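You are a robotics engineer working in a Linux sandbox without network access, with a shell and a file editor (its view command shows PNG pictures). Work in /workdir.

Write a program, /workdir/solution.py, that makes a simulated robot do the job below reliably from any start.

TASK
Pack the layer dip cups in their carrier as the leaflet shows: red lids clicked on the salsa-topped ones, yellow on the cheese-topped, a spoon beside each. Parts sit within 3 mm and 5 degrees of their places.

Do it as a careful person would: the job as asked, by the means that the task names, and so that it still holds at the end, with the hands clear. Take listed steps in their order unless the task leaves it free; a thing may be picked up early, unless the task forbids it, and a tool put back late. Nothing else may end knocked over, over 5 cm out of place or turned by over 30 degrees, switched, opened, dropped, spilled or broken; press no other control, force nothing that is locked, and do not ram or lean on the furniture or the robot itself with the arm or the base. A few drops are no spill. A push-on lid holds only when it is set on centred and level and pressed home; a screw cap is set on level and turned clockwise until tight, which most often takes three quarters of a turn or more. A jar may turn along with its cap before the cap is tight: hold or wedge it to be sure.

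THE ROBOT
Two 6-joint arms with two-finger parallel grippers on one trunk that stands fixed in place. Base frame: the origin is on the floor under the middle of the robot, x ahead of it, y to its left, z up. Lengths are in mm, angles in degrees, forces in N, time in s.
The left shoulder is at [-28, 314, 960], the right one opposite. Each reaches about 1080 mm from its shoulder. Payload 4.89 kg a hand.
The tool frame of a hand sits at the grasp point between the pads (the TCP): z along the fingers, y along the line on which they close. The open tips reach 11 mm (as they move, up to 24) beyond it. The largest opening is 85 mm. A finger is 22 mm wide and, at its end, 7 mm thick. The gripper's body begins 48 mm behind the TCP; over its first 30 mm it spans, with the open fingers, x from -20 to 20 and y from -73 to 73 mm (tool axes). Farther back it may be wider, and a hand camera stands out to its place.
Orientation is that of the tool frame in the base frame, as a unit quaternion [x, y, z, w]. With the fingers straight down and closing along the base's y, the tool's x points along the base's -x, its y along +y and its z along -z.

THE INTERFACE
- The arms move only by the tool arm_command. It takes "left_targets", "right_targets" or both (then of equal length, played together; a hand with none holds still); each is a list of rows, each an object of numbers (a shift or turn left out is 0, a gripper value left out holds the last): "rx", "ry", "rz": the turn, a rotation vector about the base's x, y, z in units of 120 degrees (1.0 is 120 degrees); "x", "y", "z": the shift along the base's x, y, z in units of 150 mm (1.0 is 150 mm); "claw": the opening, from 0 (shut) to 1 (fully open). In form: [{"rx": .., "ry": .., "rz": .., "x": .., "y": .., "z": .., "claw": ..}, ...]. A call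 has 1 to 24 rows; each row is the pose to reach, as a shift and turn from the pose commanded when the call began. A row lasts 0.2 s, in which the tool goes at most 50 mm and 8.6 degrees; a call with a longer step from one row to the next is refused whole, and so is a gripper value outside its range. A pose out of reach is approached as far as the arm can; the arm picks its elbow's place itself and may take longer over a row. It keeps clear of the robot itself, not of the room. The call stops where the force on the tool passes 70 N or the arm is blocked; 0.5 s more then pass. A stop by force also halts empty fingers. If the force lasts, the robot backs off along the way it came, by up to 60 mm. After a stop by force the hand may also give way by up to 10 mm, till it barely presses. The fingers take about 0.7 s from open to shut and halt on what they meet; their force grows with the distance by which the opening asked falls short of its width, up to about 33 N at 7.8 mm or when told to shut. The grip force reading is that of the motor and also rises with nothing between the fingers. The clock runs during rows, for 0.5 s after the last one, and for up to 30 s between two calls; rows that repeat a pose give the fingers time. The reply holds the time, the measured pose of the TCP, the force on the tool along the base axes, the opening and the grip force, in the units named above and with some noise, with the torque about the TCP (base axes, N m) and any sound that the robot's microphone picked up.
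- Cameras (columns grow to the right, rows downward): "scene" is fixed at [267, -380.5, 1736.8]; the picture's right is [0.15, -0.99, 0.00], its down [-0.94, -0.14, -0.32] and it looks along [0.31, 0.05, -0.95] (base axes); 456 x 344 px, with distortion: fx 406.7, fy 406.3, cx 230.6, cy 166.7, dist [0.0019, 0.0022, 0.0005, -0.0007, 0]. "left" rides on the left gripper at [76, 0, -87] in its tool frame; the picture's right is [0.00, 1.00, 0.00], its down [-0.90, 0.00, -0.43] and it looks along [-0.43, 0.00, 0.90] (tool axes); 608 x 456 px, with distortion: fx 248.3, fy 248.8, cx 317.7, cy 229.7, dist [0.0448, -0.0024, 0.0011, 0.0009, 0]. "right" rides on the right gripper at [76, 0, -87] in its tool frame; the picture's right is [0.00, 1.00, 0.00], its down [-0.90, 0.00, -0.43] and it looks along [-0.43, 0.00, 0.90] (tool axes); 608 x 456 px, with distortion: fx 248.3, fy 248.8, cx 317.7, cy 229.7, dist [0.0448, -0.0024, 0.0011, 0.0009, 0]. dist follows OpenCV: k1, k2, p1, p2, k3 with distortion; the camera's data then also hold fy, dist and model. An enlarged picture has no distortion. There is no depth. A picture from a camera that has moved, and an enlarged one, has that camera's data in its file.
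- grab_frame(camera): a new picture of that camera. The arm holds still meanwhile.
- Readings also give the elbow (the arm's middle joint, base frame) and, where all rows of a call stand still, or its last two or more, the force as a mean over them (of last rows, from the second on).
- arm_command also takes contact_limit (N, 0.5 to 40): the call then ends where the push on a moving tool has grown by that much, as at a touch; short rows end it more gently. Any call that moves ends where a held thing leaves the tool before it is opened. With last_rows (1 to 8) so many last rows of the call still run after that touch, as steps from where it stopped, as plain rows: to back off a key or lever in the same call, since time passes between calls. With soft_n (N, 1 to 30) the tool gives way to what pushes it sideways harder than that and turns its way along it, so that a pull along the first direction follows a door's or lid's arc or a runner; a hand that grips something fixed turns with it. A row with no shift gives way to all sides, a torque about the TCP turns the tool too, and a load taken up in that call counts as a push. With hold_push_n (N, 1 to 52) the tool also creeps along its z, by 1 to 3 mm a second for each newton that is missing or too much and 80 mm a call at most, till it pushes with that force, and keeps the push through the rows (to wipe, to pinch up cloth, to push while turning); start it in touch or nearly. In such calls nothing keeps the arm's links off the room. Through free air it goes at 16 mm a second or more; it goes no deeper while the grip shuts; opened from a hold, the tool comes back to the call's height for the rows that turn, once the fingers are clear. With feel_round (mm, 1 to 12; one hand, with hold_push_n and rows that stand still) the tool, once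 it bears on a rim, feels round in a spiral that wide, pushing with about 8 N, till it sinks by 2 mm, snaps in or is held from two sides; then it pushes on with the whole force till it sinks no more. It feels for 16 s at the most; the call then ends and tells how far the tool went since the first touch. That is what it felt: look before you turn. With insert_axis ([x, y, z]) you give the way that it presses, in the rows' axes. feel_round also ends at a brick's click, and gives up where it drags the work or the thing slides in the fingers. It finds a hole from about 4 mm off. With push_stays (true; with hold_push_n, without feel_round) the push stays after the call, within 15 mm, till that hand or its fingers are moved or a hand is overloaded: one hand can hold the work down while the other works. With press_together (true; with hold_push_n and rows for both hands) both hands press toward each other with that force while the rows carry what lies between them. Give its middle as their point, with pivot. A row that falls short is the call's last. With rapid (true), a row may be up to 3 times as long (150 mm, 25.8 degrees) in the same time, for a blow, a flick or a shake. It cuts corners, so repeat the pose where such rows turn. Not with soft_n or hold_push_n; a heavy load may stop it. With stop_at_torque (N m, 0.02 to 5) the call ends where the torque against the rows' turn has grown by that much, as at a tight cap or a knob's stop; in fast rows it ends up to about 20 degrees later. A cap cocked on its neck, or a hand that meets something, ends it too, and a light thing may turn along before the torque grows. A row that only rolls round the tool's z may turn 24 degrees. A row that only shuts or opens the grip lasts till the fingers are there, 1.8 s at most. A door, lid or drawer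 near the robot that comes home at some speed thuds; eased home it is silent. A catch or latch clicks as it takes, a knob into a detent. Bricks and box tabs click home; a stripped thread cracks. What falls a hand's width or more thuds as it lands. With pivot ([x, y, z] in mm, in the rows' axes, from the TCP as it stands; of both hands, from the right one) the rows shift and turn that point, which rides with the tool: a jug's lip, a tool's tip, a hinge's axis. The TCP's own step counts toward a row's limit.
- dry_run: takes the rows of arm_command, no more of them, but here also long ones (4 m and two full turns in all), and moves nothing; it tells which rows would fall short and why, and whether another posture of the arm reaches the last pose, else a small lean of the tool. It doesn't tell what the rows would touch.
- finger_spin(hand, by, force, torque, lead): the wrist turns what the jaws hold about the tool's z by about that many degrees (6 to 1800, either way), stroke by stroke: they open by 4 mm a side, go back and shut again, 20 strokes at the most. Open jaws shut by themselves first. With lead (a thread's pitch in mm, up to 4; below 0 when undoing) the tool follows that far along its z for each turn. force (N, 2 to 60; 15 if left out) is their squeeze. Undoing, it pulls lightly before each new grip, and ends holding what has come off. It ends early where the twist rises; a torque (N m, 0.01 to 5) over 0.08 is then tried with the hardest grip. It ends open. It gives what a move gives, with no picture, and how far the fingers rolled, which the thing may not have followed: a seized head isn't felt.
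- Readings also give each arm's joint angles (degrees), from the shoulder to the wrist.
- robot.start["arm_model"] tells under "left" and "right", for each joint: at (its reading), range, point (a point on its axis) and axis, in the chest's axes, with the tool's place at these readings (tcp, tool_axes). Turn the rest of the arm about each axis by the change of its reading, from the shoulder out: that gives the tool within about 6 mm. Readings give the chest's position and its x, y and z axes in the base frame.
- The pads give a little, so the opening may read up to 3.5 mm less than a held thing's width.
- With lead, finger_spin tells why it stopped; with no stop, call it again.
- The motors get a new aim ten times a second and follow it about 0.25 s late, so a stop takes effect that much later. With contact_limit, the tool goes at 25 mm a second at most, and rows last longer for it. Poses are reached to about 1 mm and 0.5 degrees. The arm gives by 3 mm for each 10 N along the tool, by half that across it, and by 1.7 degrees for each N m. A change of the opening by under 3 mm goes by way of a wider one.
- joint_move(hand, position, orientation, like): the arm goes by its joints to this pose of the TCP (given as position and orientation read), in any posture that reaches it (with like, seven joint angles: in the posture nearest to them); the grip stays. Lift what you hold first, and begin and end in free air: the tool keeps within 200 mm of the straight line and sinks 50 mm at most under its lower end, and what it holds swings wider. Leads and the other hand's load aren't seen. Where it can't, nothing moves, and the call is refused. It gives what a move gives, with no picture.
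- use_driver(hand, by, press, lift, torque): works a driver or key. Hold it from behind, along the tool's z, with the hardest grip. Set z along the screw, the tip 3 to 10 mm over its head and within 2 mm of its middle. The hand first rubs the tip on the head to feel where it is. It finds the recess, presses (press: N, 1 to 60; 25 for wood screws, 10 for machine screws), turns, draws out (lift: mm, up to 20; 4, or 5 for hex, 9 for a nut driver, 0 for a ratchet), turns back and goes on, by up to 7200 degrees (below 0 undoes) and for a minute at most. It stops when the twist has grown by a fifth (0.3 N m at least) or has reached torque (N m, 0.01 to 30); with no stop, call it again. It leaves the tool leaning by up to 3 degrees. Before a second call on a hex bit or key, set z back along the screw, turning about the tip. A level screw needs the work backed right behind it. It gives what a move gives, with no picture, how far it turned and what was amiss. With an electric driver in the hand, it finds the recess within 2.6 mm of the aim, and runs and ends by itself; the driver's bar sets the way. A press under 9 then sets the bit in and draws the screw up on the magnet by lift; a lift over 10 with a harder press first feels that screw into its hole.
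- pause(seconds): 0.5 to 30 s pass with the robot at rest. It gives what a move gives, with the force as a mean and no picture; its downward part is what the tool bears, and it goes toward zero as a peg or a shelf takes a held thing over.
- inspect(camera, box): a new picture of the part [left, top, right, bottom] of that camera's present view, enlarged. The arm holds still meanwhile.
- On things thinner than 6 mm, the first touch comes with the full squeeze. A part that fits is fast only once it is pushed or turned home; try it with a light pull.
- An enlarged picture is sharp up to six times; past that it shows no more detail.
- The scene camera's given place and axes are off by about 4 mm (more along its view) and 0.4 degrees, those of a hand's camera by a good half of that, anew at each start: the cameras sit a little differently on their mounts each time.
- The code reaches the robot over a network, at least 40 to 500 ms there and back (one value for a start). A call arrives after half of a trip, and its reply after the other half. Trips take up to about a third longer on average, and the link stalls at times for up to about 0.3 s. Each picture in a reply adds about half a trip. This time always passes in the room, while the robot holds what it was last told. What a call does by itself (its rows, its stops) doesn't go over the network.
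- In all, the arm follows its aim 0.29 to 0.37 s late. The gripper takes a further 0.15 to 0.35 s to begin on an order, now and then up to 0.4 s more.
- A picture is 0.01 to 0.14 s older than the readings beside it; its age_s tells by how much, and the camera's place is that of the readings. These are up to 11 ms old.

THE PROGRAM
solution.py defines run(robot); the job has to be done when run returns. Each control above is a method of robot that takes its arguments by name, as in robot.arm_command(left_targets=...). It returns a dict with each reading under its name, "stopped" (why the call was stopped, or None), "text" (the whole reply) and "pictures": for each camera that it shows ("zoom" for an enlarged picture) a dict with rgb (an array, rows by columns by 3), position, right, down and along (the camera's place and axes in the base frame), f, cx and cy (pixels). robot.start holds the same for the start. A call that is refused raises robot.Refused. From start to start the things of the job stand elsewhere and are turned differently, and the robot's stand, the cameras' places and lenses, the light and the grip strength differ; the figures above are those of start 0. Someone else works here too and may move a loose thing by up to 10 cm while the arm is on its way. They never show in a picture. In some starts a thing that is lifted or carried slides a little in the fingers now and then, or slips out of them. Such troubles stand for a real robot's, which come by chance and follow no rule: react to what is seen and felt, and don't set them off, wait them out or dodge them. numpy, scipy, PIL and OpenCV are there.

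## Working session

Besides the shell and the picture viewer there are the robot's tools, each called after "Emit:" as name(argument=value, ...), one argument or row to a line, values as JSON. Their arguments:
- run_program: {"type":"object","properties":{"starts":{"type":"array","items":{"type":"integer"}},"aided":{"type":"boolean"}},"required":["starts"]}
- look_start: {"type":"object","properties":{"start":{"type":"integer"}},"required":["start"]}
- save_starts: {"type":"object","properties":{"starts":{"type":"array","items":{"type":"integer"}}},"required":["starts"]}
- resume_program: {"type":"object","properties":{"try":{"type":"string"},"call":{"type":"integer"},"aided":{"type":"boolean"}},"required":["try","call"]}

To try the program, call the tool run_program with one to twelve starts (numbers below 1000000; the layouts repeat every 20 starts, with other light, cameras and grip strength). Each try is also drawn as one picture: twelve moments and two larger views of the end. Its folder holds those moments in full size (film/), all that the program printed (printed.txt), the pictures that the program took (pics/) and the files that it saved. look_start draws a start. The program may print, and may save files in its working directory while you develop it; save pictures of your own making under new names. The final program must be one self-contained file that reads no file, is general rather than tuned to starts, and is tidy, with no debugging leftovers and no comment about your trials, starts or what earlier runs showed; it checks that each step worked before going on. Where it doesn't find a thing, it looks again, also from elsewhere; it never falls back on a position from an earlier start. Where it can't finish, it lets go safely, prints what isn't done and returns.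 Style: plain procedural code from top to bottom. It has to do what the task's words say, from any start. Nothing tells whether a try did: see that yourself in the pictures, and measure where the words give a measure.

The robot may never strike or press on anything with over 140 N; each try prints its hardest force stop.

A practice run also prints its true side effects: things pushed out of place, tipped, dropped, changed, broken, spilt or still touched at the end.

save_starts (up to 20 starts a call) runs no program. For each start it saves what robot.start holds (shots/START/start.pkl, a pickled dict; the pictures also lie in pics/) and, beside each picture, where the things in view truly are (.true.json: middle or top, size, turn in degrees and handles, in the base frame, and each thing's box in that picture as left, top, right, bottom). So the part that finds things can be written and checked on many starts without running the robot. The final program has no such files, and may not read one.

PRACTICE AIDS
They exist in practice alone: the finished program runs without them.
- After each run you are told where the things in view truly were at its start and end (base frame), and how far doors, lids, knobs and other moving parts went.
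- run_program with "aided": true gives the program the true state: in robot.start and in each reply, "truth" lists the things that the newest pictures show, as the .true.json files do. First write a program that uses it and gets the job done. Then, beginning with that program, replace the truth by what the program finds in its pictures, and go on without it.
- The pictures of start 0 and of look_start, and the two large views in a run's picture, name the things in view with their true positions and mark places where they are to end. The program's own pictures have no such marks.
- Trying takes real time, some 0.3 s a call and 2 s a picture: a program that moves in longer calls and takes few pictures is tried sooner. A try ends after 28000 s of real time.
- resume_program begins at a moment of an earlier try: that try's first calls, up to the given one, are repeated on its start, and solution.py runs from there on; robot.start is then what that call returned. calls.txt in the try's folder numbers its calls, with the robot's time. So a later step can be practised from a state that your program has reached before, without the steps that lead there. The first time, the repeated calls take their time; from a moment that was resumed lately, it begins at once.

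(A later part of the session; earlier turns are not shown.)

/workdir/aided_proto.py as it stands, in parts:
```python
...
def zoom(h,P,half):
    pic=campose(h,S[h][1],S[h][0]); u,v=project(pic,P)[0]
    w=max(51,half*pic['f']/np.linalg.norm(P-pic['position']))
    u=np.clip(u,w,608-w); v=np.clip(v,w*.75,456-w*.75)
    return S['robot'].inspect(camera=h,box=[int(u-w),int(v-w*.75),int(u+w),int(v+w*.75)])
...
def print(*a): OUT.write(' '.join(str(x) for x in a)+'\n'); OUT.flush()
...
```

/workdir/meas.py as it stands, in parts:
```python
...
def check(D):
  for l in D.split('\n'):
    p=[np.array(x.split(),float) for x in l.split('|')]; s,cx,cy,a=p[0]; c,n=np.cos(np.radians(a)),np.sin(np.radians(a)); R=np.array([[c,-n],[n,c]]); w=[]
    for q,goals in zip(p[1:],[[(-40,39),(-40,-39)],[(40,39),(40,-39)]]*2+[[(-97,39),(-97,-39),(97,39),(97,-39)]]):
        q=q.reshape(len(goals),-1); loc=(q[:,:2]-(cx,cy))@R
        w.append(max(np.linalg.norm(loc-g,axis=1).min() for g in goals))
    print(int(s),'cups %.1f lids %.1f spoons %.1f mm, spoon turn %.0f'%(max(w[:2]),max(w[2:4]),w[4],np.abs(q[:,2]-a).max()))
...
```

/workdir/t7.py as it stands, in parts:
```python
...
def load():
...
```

View /workdir/m.png

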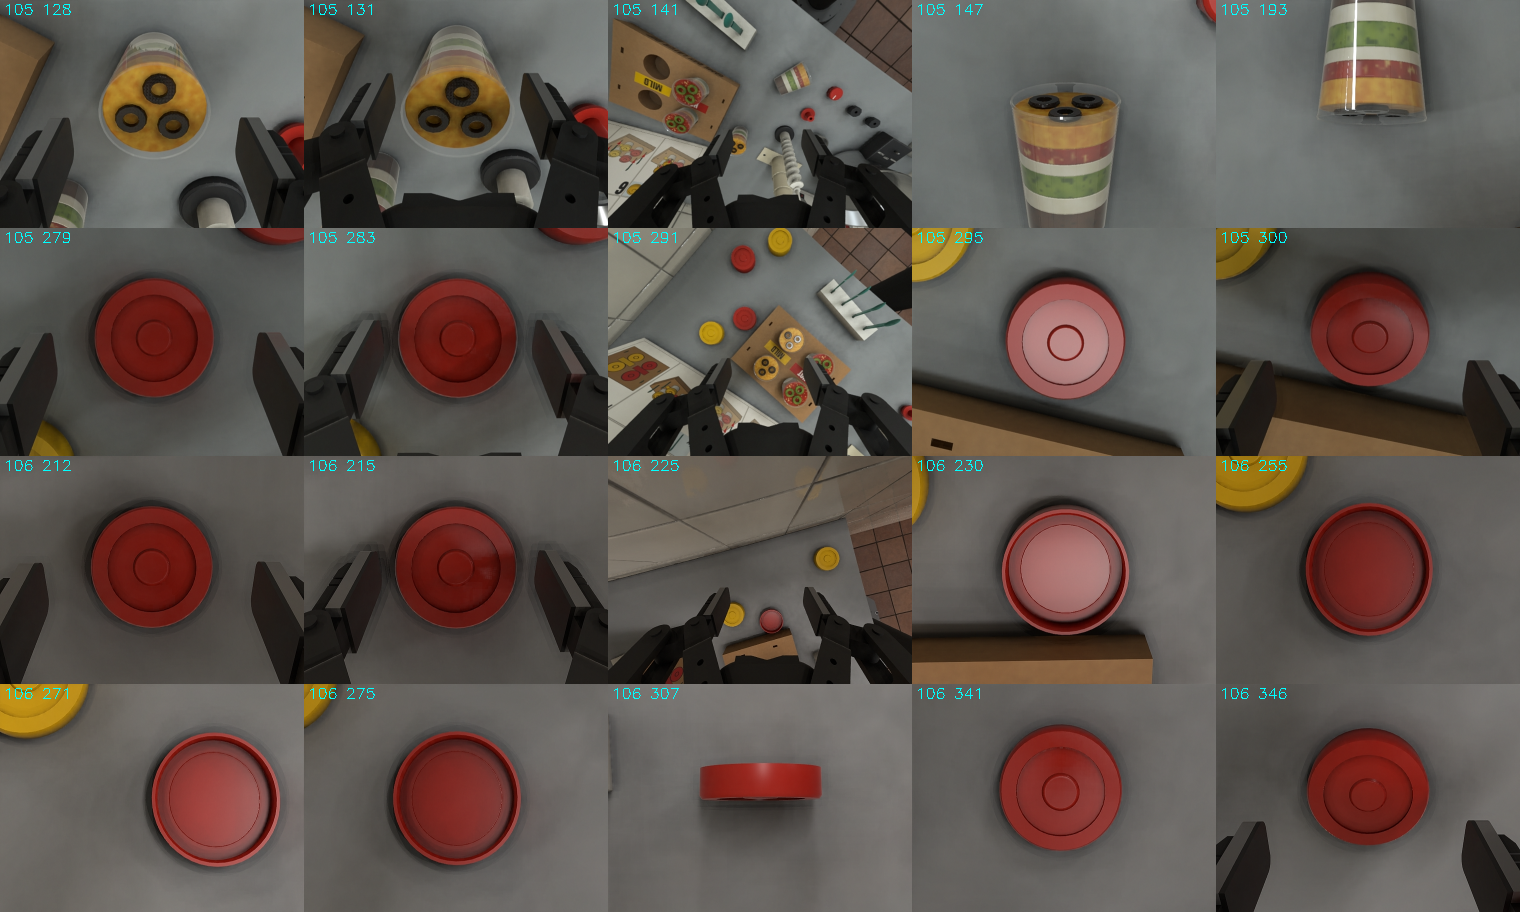

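Emit:
run_program(
  starts=[120,121,122,123,132,134,135,136,137,138],
)

```text
start 120: the program ran to its end; ended at 649 s after 441 calls; force stops 0; side effects: none; picture: runs/024_start120/film.png
truly, at the start (base frame, mm): cup carrier middle [685.0, -335.0, 756.0], turned -90.0 degrees; hot dip cup middle [754.0, -132.0, 774.0], turned -108.0 degrees; tasting spoon middle [487.0, -273.0, 793.0], turned -58.0 degrees; hot dip cup middle [485.0, -163.0, 774.0], turned -76.0 degrees; tasting spoon middle [507.0, -305.0, 793.0], turned -58.0 degrees; mild dip cup middle [665.0, -164.0, 774.0], turned 21.0 degrees; tasting spoon middle [527.0, -337.0, 793.0], turned -58.0 degrees; mild dip cup middle [574.0, -141.0, 774.0], turned 40.0 degrees; tasting spoon middle [547.0, -370.0, 793.0], turned -58.0 degrees; red cup lid middle [657.0, -536.0, 747.0], turned -175.0 degrees; red cup lid middle [542.0, -474.0, 747.0], turned -57.0 degrees; yellow cup lid middle [514.0, -575.0, 747.0], turned 104.0 degrees; yellow cup lid middle [760.0, -586.0, 747.0], turned -114.0 degrees; heat knob middle [505.0, -20.0, 749.0], turned -90.0 degrees; auger middle [665.0, -55.0, 839.0], turned -90.0 degrees; thumb nut middle [515.0, 48.0, 751.0], turned -90.0 degrees
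truly, at the end (base frame, mm): cup carrier middle [686.0, -335.0, 756.0], turned -90.0 degrees; hot dip cup middle [646.0, -295.0, 778.0], turned -154.0 degrees; tasting spoon middle [725.0, -239.0, 793.0], turned -90.0 degrees; hot dip cup middle [725.0, -295.0, 778.0], turned -74.0 degrees; tasting spoon middle [647.0, -239.0, 793.0], turned -90.0 degrees; mild dip cup middle [724.0, -375.0, 778.0], turned 36.0 degrees; tasting spoon middle [725.0, -433.0, 793.0], turned -90.0 degrees; mild dip cup middle [647.0, -376.0, 778.0], turned 55.0 degrees; tasting spoon middle [647.0, -433.0, 793.0], turned -89.0 degrees; red cup lid middle [646.0, -295.0, 811.0], turned -175.0 degrees; red cup lid middle [725.0, -295.0, 811.0], turned -41.0 degrees; yellow cup lid middle [724.0, -375.0, 811.0], turned 74.0 degrees; yellow cup lid middle [647.0, -376.0, 811.0], turned -144.0 degrees; small fountain tier middle [501.0, 305.0, 755.0], turned -90.0 degrees; medium fountain tier middle [570.0, 417.0, 756.0], turned -90.0 degrees; auger middle [665.0, -55.0, 839.0], turned -90.0 degrees

start 121: the program ran to its end; ended at 683 s after 446 calls; force stops 0; side effects: none; picture: runs/024_start121/film.png
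truly, at the start (base frame, mm): cup carrier middle [755.0, -301.0, 756.0], turned -90.0 degrees; hot dip cup middle [805.0, -99.0, 774.0], turned -99.0 degrees; tasting spoon middle [543.0, -201.0, 793.0], turned -87.0 degrees; hot dip cup middle [486.0, -19.0, 774.0], turned 4.0 degrees; tasting spoon middle [545.0, -239.0, 793.0], turned -87.0 degrees; mild dip cup middle [717.0, -130.0, 774.0], turned -20.0 degrees; tasting spoon middle [548.0, -277.0, 793.0], turned -87.0 degrees; mild dip cup middle [554.0, -93.0, 774.0], turned 5.0 degrees; tasting spoon middle [550.0, -315.0, 793.0], turned -87.0 degrees; red cup lid middle [634.0, -556.0, 747.0], turned 86.0 degrees; red cup lid middle [684.0, -475.0, 747.0], turned -104.0 degrees; yellow cup lid middle [571.0, -405.0, 747.0], turned -8.0 degrees; yellow cup lid middle [854.0, -546.0, 747.0], turned 123.0 degrees; auger middle [715.0, -5.0, 839.0], turned -90.0 degrees; heat knob middle [555.0, 30.0, 749.0], turned -90.0 degrees; auger bearing middle [630.0, 10.0, 757.0], turned -90.0 degrees
truly, at the end (base frame, mm): cup carrier middle [755.0, -301.0, 756.0], turned -90.0 degrees; hot dip cup middle [716.0, -262.0, 778.0], turned -142.0 degrees; tasting spoon middle [794.0, -204.0, 793.0], turned -89.0 degrees; hot dip cup middle [795.0, -260.0, 778.0], turned -26.0 degrees; tasting spoon middle [715.0, -205.0, 793.0], turned -90.0 degrees; mild dip cup middle [794.0, -340.0, 778.0], turned -94.0 degrees; tasting spoon middle [794.0, -398.0, 793.0], turned -89.0 degrees; mild dip cup middle [717.0, -341.0, 778.0], turned 21.0 degrees; tasting spoon middle [718.0, -399.0, 793.0], turned -90.0 degrees; red cup lid middle [716.0, -262.0, 811.0], turned -138.0 degrees; red cup lid middle [795.0, -260.0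, 811.0], turned 76.0 degrees; yellow cup lid middle [794.0, -340.0, 811.0], turned -83.0 degrees; yellow cup lid middle [717.0, -341.0, 811.0], turned 78.0 degrees; small fountain tier middle [551.0, 355.0, 755.0], turned -90.0 degrees; thumb nut middle [565.0, 160.0, 751.0], turned -90.0 degrees; spoon rest middle [546.0, -255.0, 752.0], turned -87.0 degrees

start 122: the program ran to its end; ended at 747 s after 466 calls; force stops 0; side effects: none; picture: runs/024_start122/film.png
truly, at the start (base frame, mm): cup carrier middle [766.0, -367.0, 756.0], turned -88.0 degrees; hot dip cup middle [806.0, -131.0, 774.0], turned -110.0 degrees; tasting spoon middle [610.0, -244.0, 793.0], turned -94.0 degrees; hot dip cup middle [523.0, -172.0, 774.0], turned 24.0 degrees; tasting spoon middle [607.0, -282.0, 793.0], turned -94.0 degrees; mild dip cup middle [713.0, -168.0, 774.0], turned 6.0 degrees; tasting spoon middle [604.0, -319.0, 793.0], turned -94.0 degrees; mild dip cup middle [613.0, -149.0, 774.0], turned -101.0 degrees; tasting spoon middle [601.0, -357.0, 793.0], turned -94.0 degrees; red cup lid middle [718.0, -559.0, 747.0], turned 36.0 degrees; red cup lid middle [546.0, -435.0, 747.0], turned 133.0 degrees; yellow cup lid middle [591.0, -544.0, 747.0], turned -178.0 degrees; yellow cup lid middle [853.0, -573.0, 747.0], turned -135.0 degrees; auger middle [715.0, -55.0, 839.0], turned -90.0 degrees; heat knob middle [555.0, -20.0, 749.0], turned -90.0 degrees; auger bearing middle [630.0, -40.0, 757.0], turned -90.0 degrees
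truly, at the end (base frame, mm): cup carrier middle [767.0, -366.0, 756.0], turned -89.0 degrees; hot dip cup middle [726.0, -327.0, 778.0], turned -169.0 degrees; tasting spoon middle [804.0, -270.0, 793.0], turned -89.0 degrees; hot dip cup middle [804.0, -325.0, 778.0], turned 25.0 degrees; tasting spoon middle [726.0, -269.0, 793.0], turned -89.0 degrees; mild dip cup middle [808.0, -406.0, 778.0], turned 22.0 degrees; tasting spoon middle [809.0, -464.0, 793.0], turned -88.0 degrees; mild dip cup middle [730.0, -408.0, 778.0], turned -85.0 degrees; tasting spoon middle [730.0, -465.0, 793.0], turned -88.0 degrees; red cup lid middle [804.0, -325.0, 811.0], turned -7.0 degrees; red cup lid middle [726.0, -327.0, 811.0], turned 149.0 degrees; yellow cup lid middle [808.0, -406.0, 811.0], turned -176.0 degrees; yellow cup lid middle [730.0, -408.0, 811.0], turned -179.0 degrees; small fountain tier middle [551.0, 305.0, 755.0], turned -90.0 degrees; medium fountain tier middle [620.0, 417.0, 756.0], turned -90.0 degrees; auger middle [715.0, -55.0, 839.0], turned -90.0 degrees

start 123: the program ran to its end; ended at 752 s after 413 calls; force stops 0; side effects: none; picture: runs/024_start123/film.png
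truly, at the start (base frame, mm): cup carrier middle [683.0, -254.0, 756.0], turned -99.0 degrees; hot dip cup middle [791.0, -50.0, 774.0], turned -92.0 degrees; tasting spoon middle [522.0, -185.0, 793.0], turned -120.0 degrees; hot dip cup middle [479.0, -44.0, 774.0], turned -39.0 degrees; tasting spoon middle [503.0, -218.0, 793.0], turned -120.0 degrees; mild dip cup middle [700.0, -35.0, 774.0], turned 35.0 degrees; tasting spoon middle [484.0, -252.0, 793.0], turned -120.0 degrees; mild dip cup middle [568.0, -13.0, 774.0], turned 94.0 degrees; tasting spoon middle [466.0, -285.0, 793.0], turned -120.0 degrees; red cup lid middle [660.0, -507.0, 747.0], turned -140.0 degrees; red cup lid middle [569.0, -439.0, 747.0], turned 82.0 degrees; yellow cup lid middle [467.0, -492.0, 747.0], turned 62.0 degrees; yellow cup lid middle [760.0, -453.0, 747.0], turned 84.0 degrees; auger middle [665.0, 45.0, 839.0], turned -90.0 degrees; spoon rest middle [495.0, -233.0, 752.0], turned -120.0 degrees; auger bearing middle [580.0, 60.0, 757.0], turned -90.0 degrees
truly, at the end (base frame, mm): cup carrier middle [684.0, -255.0, 756.0], turned -99.0 degrees; hot dip cup middle [652.0, -210.0, 778.0], turned -131.0 degrees; tasting spoon middle [738.0, -167.0, 793.0], turned -99.0 degrees; hot dip cup middle [729.0, -222.0, 778.0], turned -33.0 degrees; tasting spoon middle [660.0, -154.0, 793.0], turned -99.0 degrees; mild dip cup middle [717.0, -301.0, 778.0], turned 40.0 degrees; tasting spoon middle [707.0, -358.0, 793.0], turned -99.0 degrees; mild dip cup middle [640.0, -289.0, 778.0], turned 71.0 degrees; tasting spoon middle [630.0, -345.0, 793.0], turned -99.0 degrees; red cup lid middle [652.0, -210.0, 811.0], turned 167.0 degrees; red cup lid middle [729.0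, -222.0, 811.0], turned 26.0 degrees; yellow cup lid middle [640.0, -289.0, 811.0], turned 8.0 degrees; yellow cup lid middle [717.0, -301.0, 811.0], turned 119.0 degrees; small fountain tier middle [501.0, 405.0, 755.0], turned -90.0 degrees; thumb nut middle [515.0, 210.0, 751.0], turned -90.0 degrees; thumb nut middle [515.0, 148.0, 751.0], turned -90.0 degrees

start 132: the program ran to its end; ended at 703 s after 482 calls; force stops 0; side effects: none; picture: runs/024_start132/film.png
truly, at the start (base frame, mm): cup carrier middle [619.0, -324.0, 756.0], turned -88.0 degrees; hot dip cup middle [695.0, -77.0, 774.0], turned -88.0 degrees; tasting spoon middle [492.0, -246.0, 793.0], turned -100.0 degrees; hot dip cup middle [429.0, -160.0, 774.0], turned -110.0 degrees; tasting spoon middle [485.0, -283.0, 793.0], turned -100.0 degrees; mild dip cup middle [659.0, -158.0, 774.0], turned -1.0 degrees; tasting spoon middle [479.0, -321.0, 793.0], turned -100.0 degrees; mild dip cup middle [515.0, -117.0, 774.0], turned 67.0 degrees; tasting spoon middle [472.0, -358.0, 793.0], turned -100.0 degrees; red cup lid middle [620.0, -514.0, 747.0], turned 179.0 degrees; red cup lid middle [523.0, -559.0, 747.0], turned 2.0 degrees; yellow cup lid middle [438.0, -485.0, 747.0], turned 106.0 degrees; yellow cup lid middle [707.0, -578.0, 747.0], turned -127.0 degrees; auger middle [615.0, -5.0, 839.0], turned -90.0 degrees; auger bearing middle [530.0, 10.0, 757.0], turned -90.0 degrees; heat knob middle [455.0, 30.0, 749.0], turned -90.0 degrees
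truly, at the end (base frame, mm): cup carrier middle [620.0, -323.0, 756.0], turned -89.0 degrees; hot dip cup middle [580.0, -284.0, 778.0], turned -131.0 degrees; tasting spoon middle [657.0, -227.0, 793.0], turned -89.0 degrees; hot dip cup middle [659.0, -282.0, 778.0], turned -108.0 degrees; tasting spoon middle [579.0, -228.0, 793.0], turned -89.0 degrees; mild dip cup middle [660.0, -362.0, 778.0], turned 17.0 degrees; tasting spoon middle [661.0, -420.0, 793.0], turned -89.0 degrees; mild dip cup middle [582.0, -365.0, 778.0], turned 83.0 degrees; tasting spoon middle [584.0, -422.0, 793.0], turned -88.0 degrees; red cup lid middle [659.0, -282.0, 811.0], turned 151.0 degrees; red cup lid middle [580.0, -284.0, 811.0], turned -57.0 degrees; yellow cup lid middle [660.0, -362.0, 811.0], turned 124.0 degrees; yellow cup lid middle [582.0, -365.0, 811.0], turned -170.0 degrees; small fountain tier middle [451.0, 355.0, 755.0], turned -90.0 degrees; medium fountain tier middle [520.0, 467.0, 756.0], turned -90.0 degrees; thumb nut middle [465.0, 160.0, 751.0], turned -90.0 degrees

start 134: the program ran to its end; ended at 668 s after 454 calls; force stops 0; side effects: none; picture: runs/024_start134/film.png
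truly, at the start (base frame, mm): cup carrier middle [755.0, -328.0, 756.0], turned -91.0 degrees; hot dip cup middle [805.0, -150.0, 774.0], turned -134.0 degrees; tasting spoon middle [609.0, -301.0, 793.0], turned -113.0 degrees; hot dip cup middle [549.0, -140.0, 774.0], turned -172.0 degrees; tasting spoon middle [594.0, -336.0, 793.0], turned -113.0 degrees; mild dip cup middle [711.0, -136.0, 774.0], turned -9.0 degrees; tasting spoon middle [579.0, -371.0, 793.0], turned -113.0 degrees; mild dip cup middle [630.0, -161.0, 774.0], turned 60.0 degrees; tasting spoon middle [564.0, -406.0, 793.0], turned -113.0 degrees; red cup lid middle [728.0, -494.0, 747.0], turned -80.0 degrees; red cup lid middle [599.0, -547.0, 747.0], turned 84.0 degrees; yellow cup lid middle [512.0, -519.0, 747.0], turned -82.0 degrees; yellow cup lid middle [793.0, -579.0, 747.0], turned -12.0 degrees; auger middle [715.0, -55.0, 839.0], turned -90.0 degrees; heat knob middle [555.0, -20.0, 749.0], turned -90.0 degrees; auger bearing middle [630.0, -40.0, 757.0], turned -90.0 degrees
truly, at the end (base frame, mm): cup carrier middle [756.0, -328.0, 756.0], turned -91.0 degrees; hot dip cup middle [719.0, -287.0, 778.0], turned -149.0 degrees; tasting spoon middle [798.0, -233.0, 793.0], turned -91.0 degrees; hot dip cup middle [797.0, -289.0, 778.0], turned -173.0 degrees; tasting spoon middle [720.0, -231.0, 793.0], turned -91.0 degrees; mild dip cup middle [795.0, -370.0, 778.0], turned -25.0 degrees; tasting spoon middle [792.0, -427.0, 793.0], turned -91.0 degrees; mild dip cup middle [717.0, -367.0, 778.0], turned 73.0 degrees; tasting spoon middle [715.0, -425.0, 793.0], turned -91.0 degrees; red cup lid middle [797.0, -289.0, 811.0], turned -97.0 degrees; red cup lid middle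 [719.0, -287.0, 811.0], turned 84.0 degrees; yellow cup lid middle [717.0, -367.0, 811.0], turned -68.0 degrees; yellow cup lid middle [795.0, -370.0, 811.0], turned 62.0 degrees; small fountain tier middle [551.0, 305.0, 755.0], turned -90.0 degrees; medium fountain tier middle [620.0, 417.0, 756.0], turned -90.0 degrees; auger middle [715.0, -55.0, 839.0], turned -90.0 degrees

start 135: the program ran to its end; ended at 671 s after 394 calls; force stops 0; side effects: none; picture: runs/024_start135/film.png
truly, at the start (base frame, mm): cup carrier middle [736.0, -254.0, 756.0], turned -89.0 degrees; hot dip cup middle [807.0, -71.0, 774.0], turned -121.0 degrees; tasting spoon middle [551.0, -189.0, 793.0], turned -79.0 degrees; hot dip cup middle [544.0, -70.0, 774.0], turned 151.0 degrees; tasting spoon middle [559.0, -227.0, 793.0], turned -79.0 degrees; mild dip cup middle [707.0, -53.0, 774.0], turned 9.0 degrees; tasting spoon middle [566.0, -264.0, 793.0], turned -79.0 degrees; mild dip cup middle [627.0, -50.0, 774.0], turned 10.0 degrees; tasting spoon middle [573.0, -301.0, 793.0], turned -79.0 degrees; red cup lid middle [687.0, -422.0, 747.0], turned -99.0 degrees; red cup lid middle [680.0, -523.0, 747.0], turned 113.0 degrees; yellow cup lid middle [561.0, -413.0, 747.0], turned -26.0 degrees; yellow cup lid middle [791.0, -427.0, 747.0], turned -97.0 degrees; auger middle [715.0, 45.0, 839.0], turned -90.0 degrees; auger bearing middle [630.0, 60.0, 757.0], turned -90.0 degrees; heat knob middle [555.0, 80.0, 749.0], turned -90.0 degrees
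truly, at the end (base frame, mm): cup carrier middle [736.0, -254.0, 756.0], turned -89.0 degrees; hot dip cup middle [697.0, -215.0, 778.0], turned -120.0 degrees; tasting spoon middle [774.0, -155.0, 793.0], turned -89.0 degrees; hot dip cup middle [775.0, -213.0, 778.0], turned 152.0 degrees; tasting spoon middle [696.0, -158.0, 793.0], turned -89.0 degrees; mild dip cup middle [776.0, -294.0, 778.0], turned 24.0 degrees; tasting spoon middle [777.0, -351.0, 793.0], turned -89.0 degrees; mild dip cup middle [698.0, -295.0, 778.0], turned 26.0 degrees; tasting spoon middle [700.0, -352.0, 793.0], turned -89.0 degrees; red cup lid middle [775.0, -213.0, 811.0], turned -143.0 degrees; red cup lid middle [697.0, -215.0, 811.0], turned 55.0 degrees; yellow cup lid middle [698.0, -295.0, 811.0], turned -25.0 degrees; yellow cup lid middle [776.0, -294.0, 811.0], turned -141.0 degrees; small fountain tier middle [551.0, 405.0, 755.0], turned -90.0 degrees; thumb nut middle [565.0, 210.0, 751.0], turned -90.0 degrees; spoon rest middle [562.0, -243.0, 752.0], turned -79.0 degrees

start 136: the program ran to its end; ended at 726 s after 439 calls; force stops 0; side effects: none; picture: runs/024_start136/film.png
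truly, at the start (base frame, mm): cup carrier middle [735.0, -242.0, 756.0], turned -93.0 degrees; hot dip cup middle [820.0, -46.0, 774.0], turned -54.0 degrees; tasting spoon middle [519.0, -182.0, 793.0], turned -91.0 degrees; hot dip cup middle [545.0, -32.0, 774.0], turned -143.0 degrees; tasting spoon middle [519.0, -220.0, 793.0], turned -91.0 degrees; mild dip cup middle [594.0, -160.0, 774.0], turned 115.0 degrees; tasting spoon middle [518.0, -258.0, 793.0], turned -91.0 degrees; mild dip cup middle [722.0, -67.0, 774.0], turned 173.0 degrees; tasting spoon middle [517.0, -296.0, 793.0], turned -91.0 degrees; red cup lid middle [721.0, -490.0, 747.0], turned 122.0 degrees; red cup lid middle [617.0, -457.0, 747.0], turned -98.0 degrees; yellow cup lid middle [511.0, -412.0, 747.0], turned 35.0 degrees; yellow cup lid middle [824.0, -499.0, 747.0], turned -27.0 degrees; auger middle [715.0, 45.0, 839.0], turned -90.0 degrees; heat knob middle [555.0, 80.0, 749.0], turned -90.0 degrees; auger bearing middle [630.0, 60.0, 757.0], turned -90.0 degrees
truly, at the end (base frame, mm): cup carrier middle [736.0, -242.0, 756.0], turned -93.0 degrees; hot dip cup middle [700.0, -200.0, 778.0], turned -88.0 degrees; tasting spoon middle [779.0, -148.0, 793.0], turned -93.0 degrees; hot dip cup middle [778.0, -204.0, 778.0], turned -146.0 degrees; tasting spoon middle [702.0, -144.0, 793.0], turned -94.0 degrees; mild dip cup middle [773.0, -284.0, 778.0], turned 126.0 degrees; tasting spoon middle [769.0, -342.0, 793.0], turned -93.0 degrees; mild dip cup middle [695.0, -281.0, 778.0], turned -176.0 degrees; tasting spoon middle [692.0, -338.0, 793.0], turned -93.0 degrees; red cup lid middle [700.0, -200.0, 811.0], turned 59.0 degrees; red cup lid middle [778.0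, -204.0, 811.0], turned -116.0 degrees; yellow cup lid middle [773.0, -284.0, 811.0], turned 47.0 degrees; yellow cup lid middle [695.0, -281.0, 811.0], turned -135.0 degrees; small fountain tier middle [551.0, 405.0, 755.0], turned -90.0 degrees; thumb nut middle [565.0, 210.0, 751.0], turned -90.0 degrees; thumb nut middle [565.0, 148.0, 751.0], turned -90.0 degrees

start 137: the program ran to its end; ended at 645 s after 436 calls; force stops 0; side effects: none; picture: runs/024_start137/film.png
truly, at the start (base frame, mm): cup carrier middle [738.0, -247.0, 756.0], turned -89.0 degrees; hot dip cup middle [797.0, -79.0, 774.0], turned -92.0 degrees; tasting spoon middle [527.0, -198.0, 793.0], turned -70.0 degrees; hot dip cup middle [541.0, -27.0, 774.0], turned -21.0 degrees; tasting spoon middle [540.0, -233.0, 793.0], turned -70.0 degrees; mild dip cup middle [718.0, -68.0, 774.0], turned 4.0 degrees; tasting spoon middle [553.0, -269.0, 793.0], turned -70.0 degrees; mild dip cup middle [529.0, -124.0, 774.0], turned 177.0 degrees; tasting spoon middle [566.0, -305.0, 793.0], turned -70.0 degrees; red cup lid middle [732.0, -418.0, 747.0], turned 17.0 degrees; red cup lid middle [541.0, -407.0, 747.0], turned -154.0 degrees; yellow cup lid middle [584.0, -508.0, 747.0], turned 26.0 degrees; yellow cup lid middle [875.0, -458.0, 747.0], turned -69.0 degrees; auger middle [715.0, 45.0, 839.0], turned -90.0 degrees; spoon rest middle [545.0, -249.0, 752.0], turned -70.0 degrees; heat knob middle [555.0, 80.0, 749.0], turned -90.0 degrees
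truly, at the end (base frame, mm): cup carrier middle [739.0, -246.0, 756.0], turned -88.0 degrees; hot dip cup middle [699.0, -208.0, 778.0], turned -90.0 degrees; tasting spoon middle [776.0, -149.0, 793.0], turned -88.0 degrees; hot dip cup middle [776.0, -205.0, 778.0], turned -21.0 degrees; tasting spoon middle [697.0, -152.0, 793.0], turned -88.0 degrees; mild dip cup middle [779.0, -285.0, 778.0], turned 20.0 degrees; tasting spoon middle [781.0, -343.0, 793.0], turned -88.0 degrees; mild dip cup middle [702.0, -288.0, 778.0], turned 178.0 degrees; tasting spoon middle [703.0, -346.0, 793.0], turned -88.0 degrees; red cup lid middle [776.0, -205.0, 811.0], turned -12.0 degrees; red cup lid middle [699.0, -208.0, 811.0], turned -153.0 degrees; yellow cup lid middle [702.0, -288.0, 811.0], turned -3.0 degrees; yellow cup lid middle [779.0, -285.0, 811.0], turned 23.0 degrees; small fountain tier middle [551.0, 405.0, 755.0], turned -90.0 degrees; thumb nut middle [565.0, 210.0, 751.0], turned -90.0 degrees; spoon rest middle [545.0, -248.0, 752.0], turned -70.0 degrees

start 138: the program ran to its end; ended at 601 s after 416 calls; force stops 0; side effects: none; picture: runs/024_start138/film.png
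truly, at the start (base frame, mm): cup carrier middle [698.0, -250.0, 756.0], turned -93.0 degrees; hot dip cup middle [697.0, -75.0, 774.0], turned -123.0 degrees; tasting spoon middle [557.0, -203.0, 793.0], turned -94.0 degrees; hot dip cup middle [432.0, -10.0, 774.0], turned 59.0 degrees; tasting spoon middle [555.0, -240.0, 793.0], turned -94.0 degrees; mild dip cup middle [608.0, -56.0, 774.0], turned 170.0 degrees; tasting spoon middle [552.0, -278.0, 793.0], turned -94.0 degrees; mild dip cup middle [487.0, -102.0, 774.0], turned -16.0 degrees; tasting spoon middle [550.0, -316.0, 793.0], turned -94.0 degrees; red cup lid middle [657.0, -512.0, 747.0], turned 120.0 degrees; red cup lid middle [552.0, -504.0, 747.0], turned -19.0 degrees; yellow cup lid middle [488.0, -395.0, 747.0], turned 166.0 degrees; yellow cup lid middle [638.0, -426.0, 747.0], turned -92.0 degrees; auger middle [665.0, 45.0, 839.0], turned -90.0 degrees; auger bearing middle [580.0, 60.0, 757.0], turned -90.0 degrees; auger rest middle [665.0, 45.0, 754.0], turned -90.0 degrees
truly, at the end (base frame, mm): cup carrier middle [698.0, -251.0, 756.0], turned -93.0 degrees; hot dip cup middle [660.0, -209.0, 778.0], turned -126.0 degrees; tasting spoon middle [742.0, -156.0, 793.0], turned -92.0 degrees; hot dip cup middle [738.0, -213.0, 778.0], turned 27.0 degrees; tasting spoon middle [663.0, -153.0, 793.0], turned -93.0 degrees; mild dip cup middle [735.0, -292.0, 778.0], turned -178.0 degrees; tasting spoon middle [732.0, -351.0, 793.0], turned -92.0 degrees; mild dip cup middle [657.0, -289.0, 778.0], turned -3.0 degrees; tasting spoon middle [655.0, -347.0, 793.0], turned -92.0 degrees; red cup lid middle [738.0, -213.0, 811.0], turned 103.0 degrees; red cup lid middle [660.0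, -209.0, 811.0], turned -81.0 degrees; yellow cup lid middle [657.0, -289.0, 811.0], turned 179.0 degrees; yellow cup lid middle [735.0, -292.0, 811.0], turned -110.0 degrees; small fountain tier middle [501.0, 405.0, 755.0], turned -90.0 degrees; thumb nut middle [515.0, 210.0, 751.0], turned -90.0 degrees; thumb nut middle [515.0, 148.0, 751.0], turned -90.0 degrees
```

```bash
cd /workdir && python - <<'EOF'
from meas import check
check('''120 686 -335 -90|646 -295 725 -295|724 -375 647 -376|646 -295 725 -295|724 -375 647 -376|725 -239 -90 647 -239 -90 725 -433 -90 647 -433 -89
121 755 -301 -90|716 -262 795 -260|794 -340 717 -341|716 -262 795 -260|794 -340 717 -341|794 -204 -89 715 -205 -90 794 -398 -89 718 -399 -90
122 767 -366 -89|726 -327 804 -325|808 -406 730 -408|804 -325 726 -327|808 -406 730 -408|804 -270 -89 726 -269 -89 809 -464 -88 730 -465 -88
123 684 -255 -99|652 -210 729 -222|717 -301 640 -289|652 -210 729 -222|640 -289 717 -301|738 -167 -99 660 -154 -99 707 -358 -99 630 -345 -99
132 620 -323 -89|580 -284 659 -282|660 -362 582 -365|659 -282 580 -284|660 -362 582 -365|657 -227 -89 579 -228 -89 661 -420 -89 584 -422 -88
134 756 -328 -91|719 -287 797 -289|795 -370 717 -367|797 -289 719 -287|717 -367 795 -370|798 -233 -91 720 -231 -91 792 -427 -91 715 -425 -91
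135 736 -254 -89|697 -215 775 -213|776 -294 698 -295|775 -213 697 -215|698 -295 776 -294|774 -155 -89 696 -158 -89 777 -351 -89 700 -352 -89
136 736 -242 -93|700 -200 778 -204|773 -284 695 -281|700 -200 778 -204|773 -284 695 -281|779 -148 -93 702 -144 -94 769 -342 -93 692 -338 -93
137 739 -246 -88|699 -208 776 -205|779 -285 702 -288|776 -205 699 -208|702 -288 779 -285|776 -149 -88 697 -152 -88 781 -343 -88 703 -346 -88
138 698 -251 -93|660 -209 738 -213|735 -292 657 -289|738 -213 660 -209|657 -289 735 -292|742 -156 -92 663 -153 -93 732 -351 -92 655 -347 -92''')
EOF
cat runs/024_*/printed.txt | wc -c; for d in runs/024_*; do echo -n "${d#*start}: $(grep grab_frame $d/calls.txt | awk '$2>60{printf "%s@%d ", $1, $2}') z$(ls $d/pics | grep -c zoom.png) | "; done; echo; cmp solution.py runs/024_start138/solution.py && cmp solution.py runs/023_start104/solution.py && echo same
python - <<'EOF'
# approaches per try: low hand-camera pictures, grouped by place, to spot repeated pick-ups
import glob,json,numpy as np,cv2,os
for d in sorted(glob.glob('/workdir/runs/02[34]_*')):
    fs=sorted(glob.glob(d+'/pics/*zoom.json')); P=np.array([json.load(open(f))['position'] for f in fs])
    low=np.flatnonzero((P[1:-1,2]<P[:-2,2]-25)&(P[:-2,2]<np.r_[9999,P[:-3,2]]-25))
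    print(d[-3:],len(low),end=' | ')
ims=[cv2.resize(cv2.imread(f)[600:,640:][110:290,150:470] if False else cv2.imread(f)[600:,:640],(384,240),interpolation=cv2.INTER_AREA) for f in sorted(glob.glob('/workdir/runs/024_*/film.png'))]
ims=[cv2.resize(cv2.imread(sorted(glob.glob(d+'/film/*.png'))[-1]),(380,285),interpolation=cv2.INTER_AREA) for d in sorted(glob.glob('/workdir/runs/024_*'))]
cv2.imwrite('/workdir/m.png',np.vstack([np.hstack(ims[:5]),np.hstack(ims[5:])]))
EOF
```

```text
120 cups 1.0 lids 1.0 spoons 1.0 mm, spoon turn 1
121 cups 1.4 lids 1.4 spoons 2.2 mm, spoon turn 1
122 cups 1.9 lids 1.9 spoons 2.1 mm, spoon turn 1
123 cups 1.0 lids 1.0 spoons 1.7 mm, spoon turn 0
132 cups 1.4 lids 1.4 spoons 1.9 mm, spoon turn 1
134 cups 1.5 lids 1.5 spoons 1.9 mm, spoon turn 0
135 cups 0.8 lids 0.8 spoons 1.5 mm, spoon turn 0
136 cups 1.1 lids 1.1 spoons 1.4 mm, spoon turn 1
137 cups 0.9 lids 0.9 spoons 1.9 mm, spoon turn 0
138 cups 1.1 lids 1.1 spoons 1.6 mm, spoon turn 1
0
120:  z103 | 121:  z103 | 122:  z104 | 123:  z100 | 132:  z111 | 134:  z103 | 135:  z99 | 136:  z100 | 137:  z101 | 138:  z99 | 
same
104 18 | 105 22 | 106 21 | 107 19 | 108 19 | 109 19 | 110 19 | 111 19 | 113 19 | 119 19 | 120 19 | 121 19 | 122 19 | 123 19 | 132 20 | 134 19 | 135 19 | 136 19 | 137 19 | 138 19 | 
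```

View /workdir/m.png

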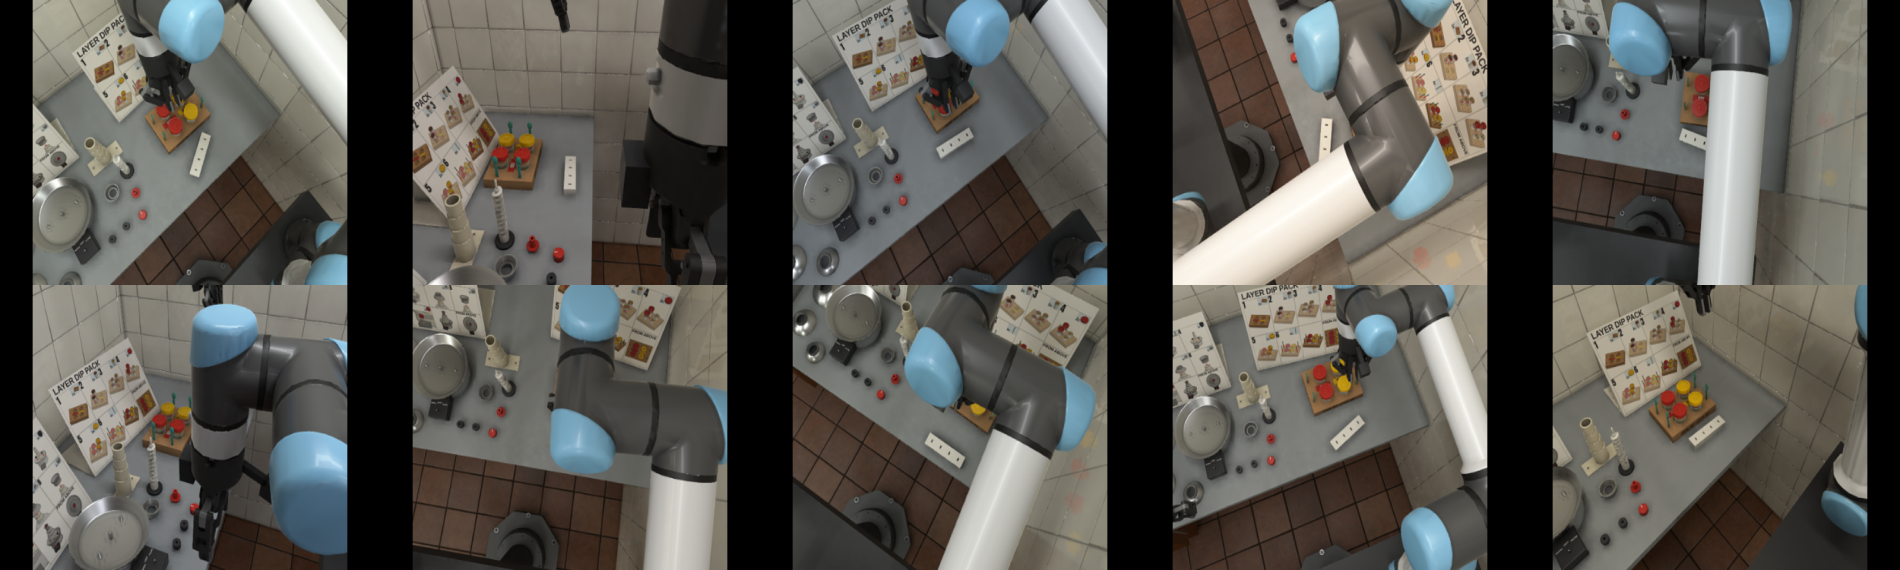

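```bash
cd /workdir && python - <<'EOF'
import glob,json,numpy as np,cv2,os
fs=sorted(glob.glob('runs/024_start132/pics/*zoom.json')); P=np.array([json.load(open(f))['position'] for f in fs])
print(' | '.join(f"{i}:{p[0]:.0f},{p[1]:.0f},{p[2]:.0f}" for i,p in enumerate(P) if i>=15))
EOF
```

```text
15:363,-198,1038 | 16:364,-198,926 | 17:363,-197,887 | 18:594,-321,1039 | 19:593,-322,954 | 20:594,-322,956 | 21:676,-150,1037 | 22:675,-149,927 | 23:677,-149,886 | 24:515,-324,1037 | 25:513,-323,954 | 26:515,-325,956 | 27:593,-197,1037 | 28:593,-194,926 | 29:594,-195,887 | 30:607,-416,1037 | 31:607,-419,956 | 32:607,-419,956 | 33:450,-155,1037 | 34:448,-152,927 | 35:450,-155,886 | 36:528,-419,1038 | 37:531,-420,955 | 38:530,-420,956 | 39:605,-540,1061 | 40:606,-537,915 | 41:604,-536,876 | 42:632,-296,1060 | 43:633,-298,982 | 44:634,-298,1004 | 45:521,-588,1060 | 46:524,-587,916 | 47:522,-586,876 | 48:555,-300,1061 | 49:555,-301,981 | 50:555,-300,1004 | 51:392,-512,1051 | 52:390,-511,905 | 53:392,-512,865 | 54:622,-400,1052 | 55:622,-401,971 | 56:623,-400,987 | 57:707,-584,1065 | 58:707,-582,921 | 59:707,-582,880 | 60:578,-368,1066 | 61:579,-368,986 | 62:577,-367,1006 | 63:407,-286,1037 | 64:417,-230,1036 | 65:417,-230,1038 | 66:417,-230,960 | 67:417,-230,919 | 68:580,-228,1038 | 69:580,-227,982 | 70:581,-229,952 | 71:580,-228,954 | 72:581,-227,953 | 73:580,-228,986 | 74:406,-285,1037 | 75:412,-268,1038 | 76:410,-267,1038 | 77:411,-267,959 | 78:411,-268,919 | 79:503,-229,1038 | 80:502,-230,982 | 81:499,-230,951 | 82:502,-229,953 | 83:502,-229,952 | 84:502,-230,986 | 85:407,-285,1037 | 86:404,-303,1037 | 87:404,-304,1037 | 88:404,-305,959 | 89:404,-303,920 | 90:408,-284,1037 | 91:405,-303,1038 | 92:404,-303,1037 | 93:404,-303,959 | 94:405,-304,920 | 95:586,-420,1037 | 96:586,-418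,982 | 97:585,-421,952 | 98:586,-421,953 | 99:586,-419,953 | 100:585,-421,984 | 101:407,-284,1037 | 102:399,-341,1037 | 103:398,-341,1037 | 104:399,-340,959 | 105:398,-339,920 | 106:507,-422,1037 | 107:508,-423,981 | 108:509,-424,952 | 109:510,-424,956 | 110:509,-423,986
```

```bash
cd /workdir && python - <<'EOF'
import glob,numpy as np,cv2
fs=sorted(glob.glob('runs/024_start132/pics/*zoom.png'))
cv2.imwrite('m.png',np.hstack([cv2.resize(cv2.imread(fs[i]),(380,285),interpolation=cv2.INTER_AREA) for i in (85,89,90,92)]))
EOF
sed -n 1,20p solution.py; tail -32 solution.py; cmp solution.py core.py && echo "final build in place"
```

```text
"""Pack four layer dip cups into their carrier, click their lids on and add a spoon to each.

The right arm does the work and its hand camera does the seeing. Lengths are in mm and
angles in degrees. A pose is a 4x4 matrix in the base frame.
"""
from types import SimpleNamespace

import cv2
import numpy as np
from numpy.linalg import inv, norm
from scipy.optimize import least_squares
from scipy.spatial.distance import cdist
from scipy.spatial.transform import Rotation

# ---------------------------------------------------------------------------- geometry


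def shift(x=0.0, y=0.0, z=0.0):
    pose = np.eye(4)
    pose[:3, 3] = x, y, z
    if job.held:
        move(job, at_height(hand_pose(job.reading), job.counter), step=5, contact_limit=3)
        let_go(job, SIZES[job.held.kind].loose)
    rise(job, 100)


def run(robot):
    start = robot.start
    picture = start["pictures"]["right"]
    grid = level_grid(*WORK_AREA, COUNTER_HEIGHT, 480)
    job = SimpleNamespace(
        robot=robot, reading=start, picture=picture, white=np.full(3, 128.0),
        mount=inv(hand_pose(start)) @ given_camera_pose(picture), camera_error=np.eye(4),
        shoulder=np.add(start["chest position"], start["arm_model"]["right"]["point"][0]),
        counter=COUNTER_HEIGHT, grid=grid, clear=np.zeros(grid.shape[:2], bool),
        wall=None, front=None, carrier=None, loose=[], packed=[], bumps=[], held=None)
    try:
        get_ready(job)
        pack_all(job, [(CUPS[x > 0], shift(x, y, -SOCKET_DEPTH)) for x, y in WELLS])
        lids = []
        for cup in job.packed:
            x, y, _ = put(cup.pose, (0, 0, TOPPING_HEIGHT))
            lids.append((LIDS[CUPS.index(cup.kind)], shift(x, y, LID_SEAT - SOCKET_DEPTH)))
        if len(lids) < len(WELLS):
            print("Not done: a lid has no cup to go on.")
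        pack_all(job, sorted(lids, key=lambda order: LIDS.index(order[0])))
        pack_all(job, [("spoon", shift(x, y, -SOCKET_DEPTH)) for x, y in SLOTS])
        travel(job, OVERVIEWS[1])
    except (Stuck, robot.Refused) as error:
        give_up(job)
        packed = ", ".join(thing.kind for thing in job.packed) or "nothing"
        print(f"Not done: the packing was given up, as {error}. Packed so far: {packed}.")
final build in place
```

View /workdir/m.png

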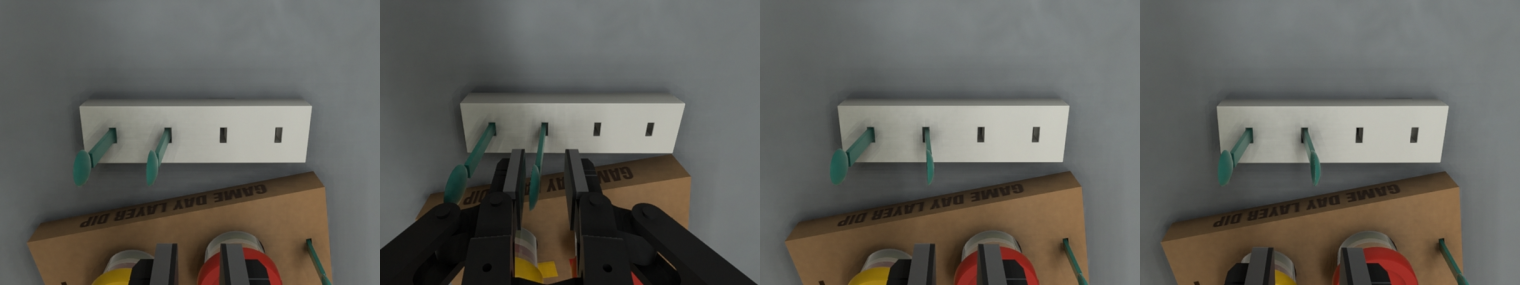

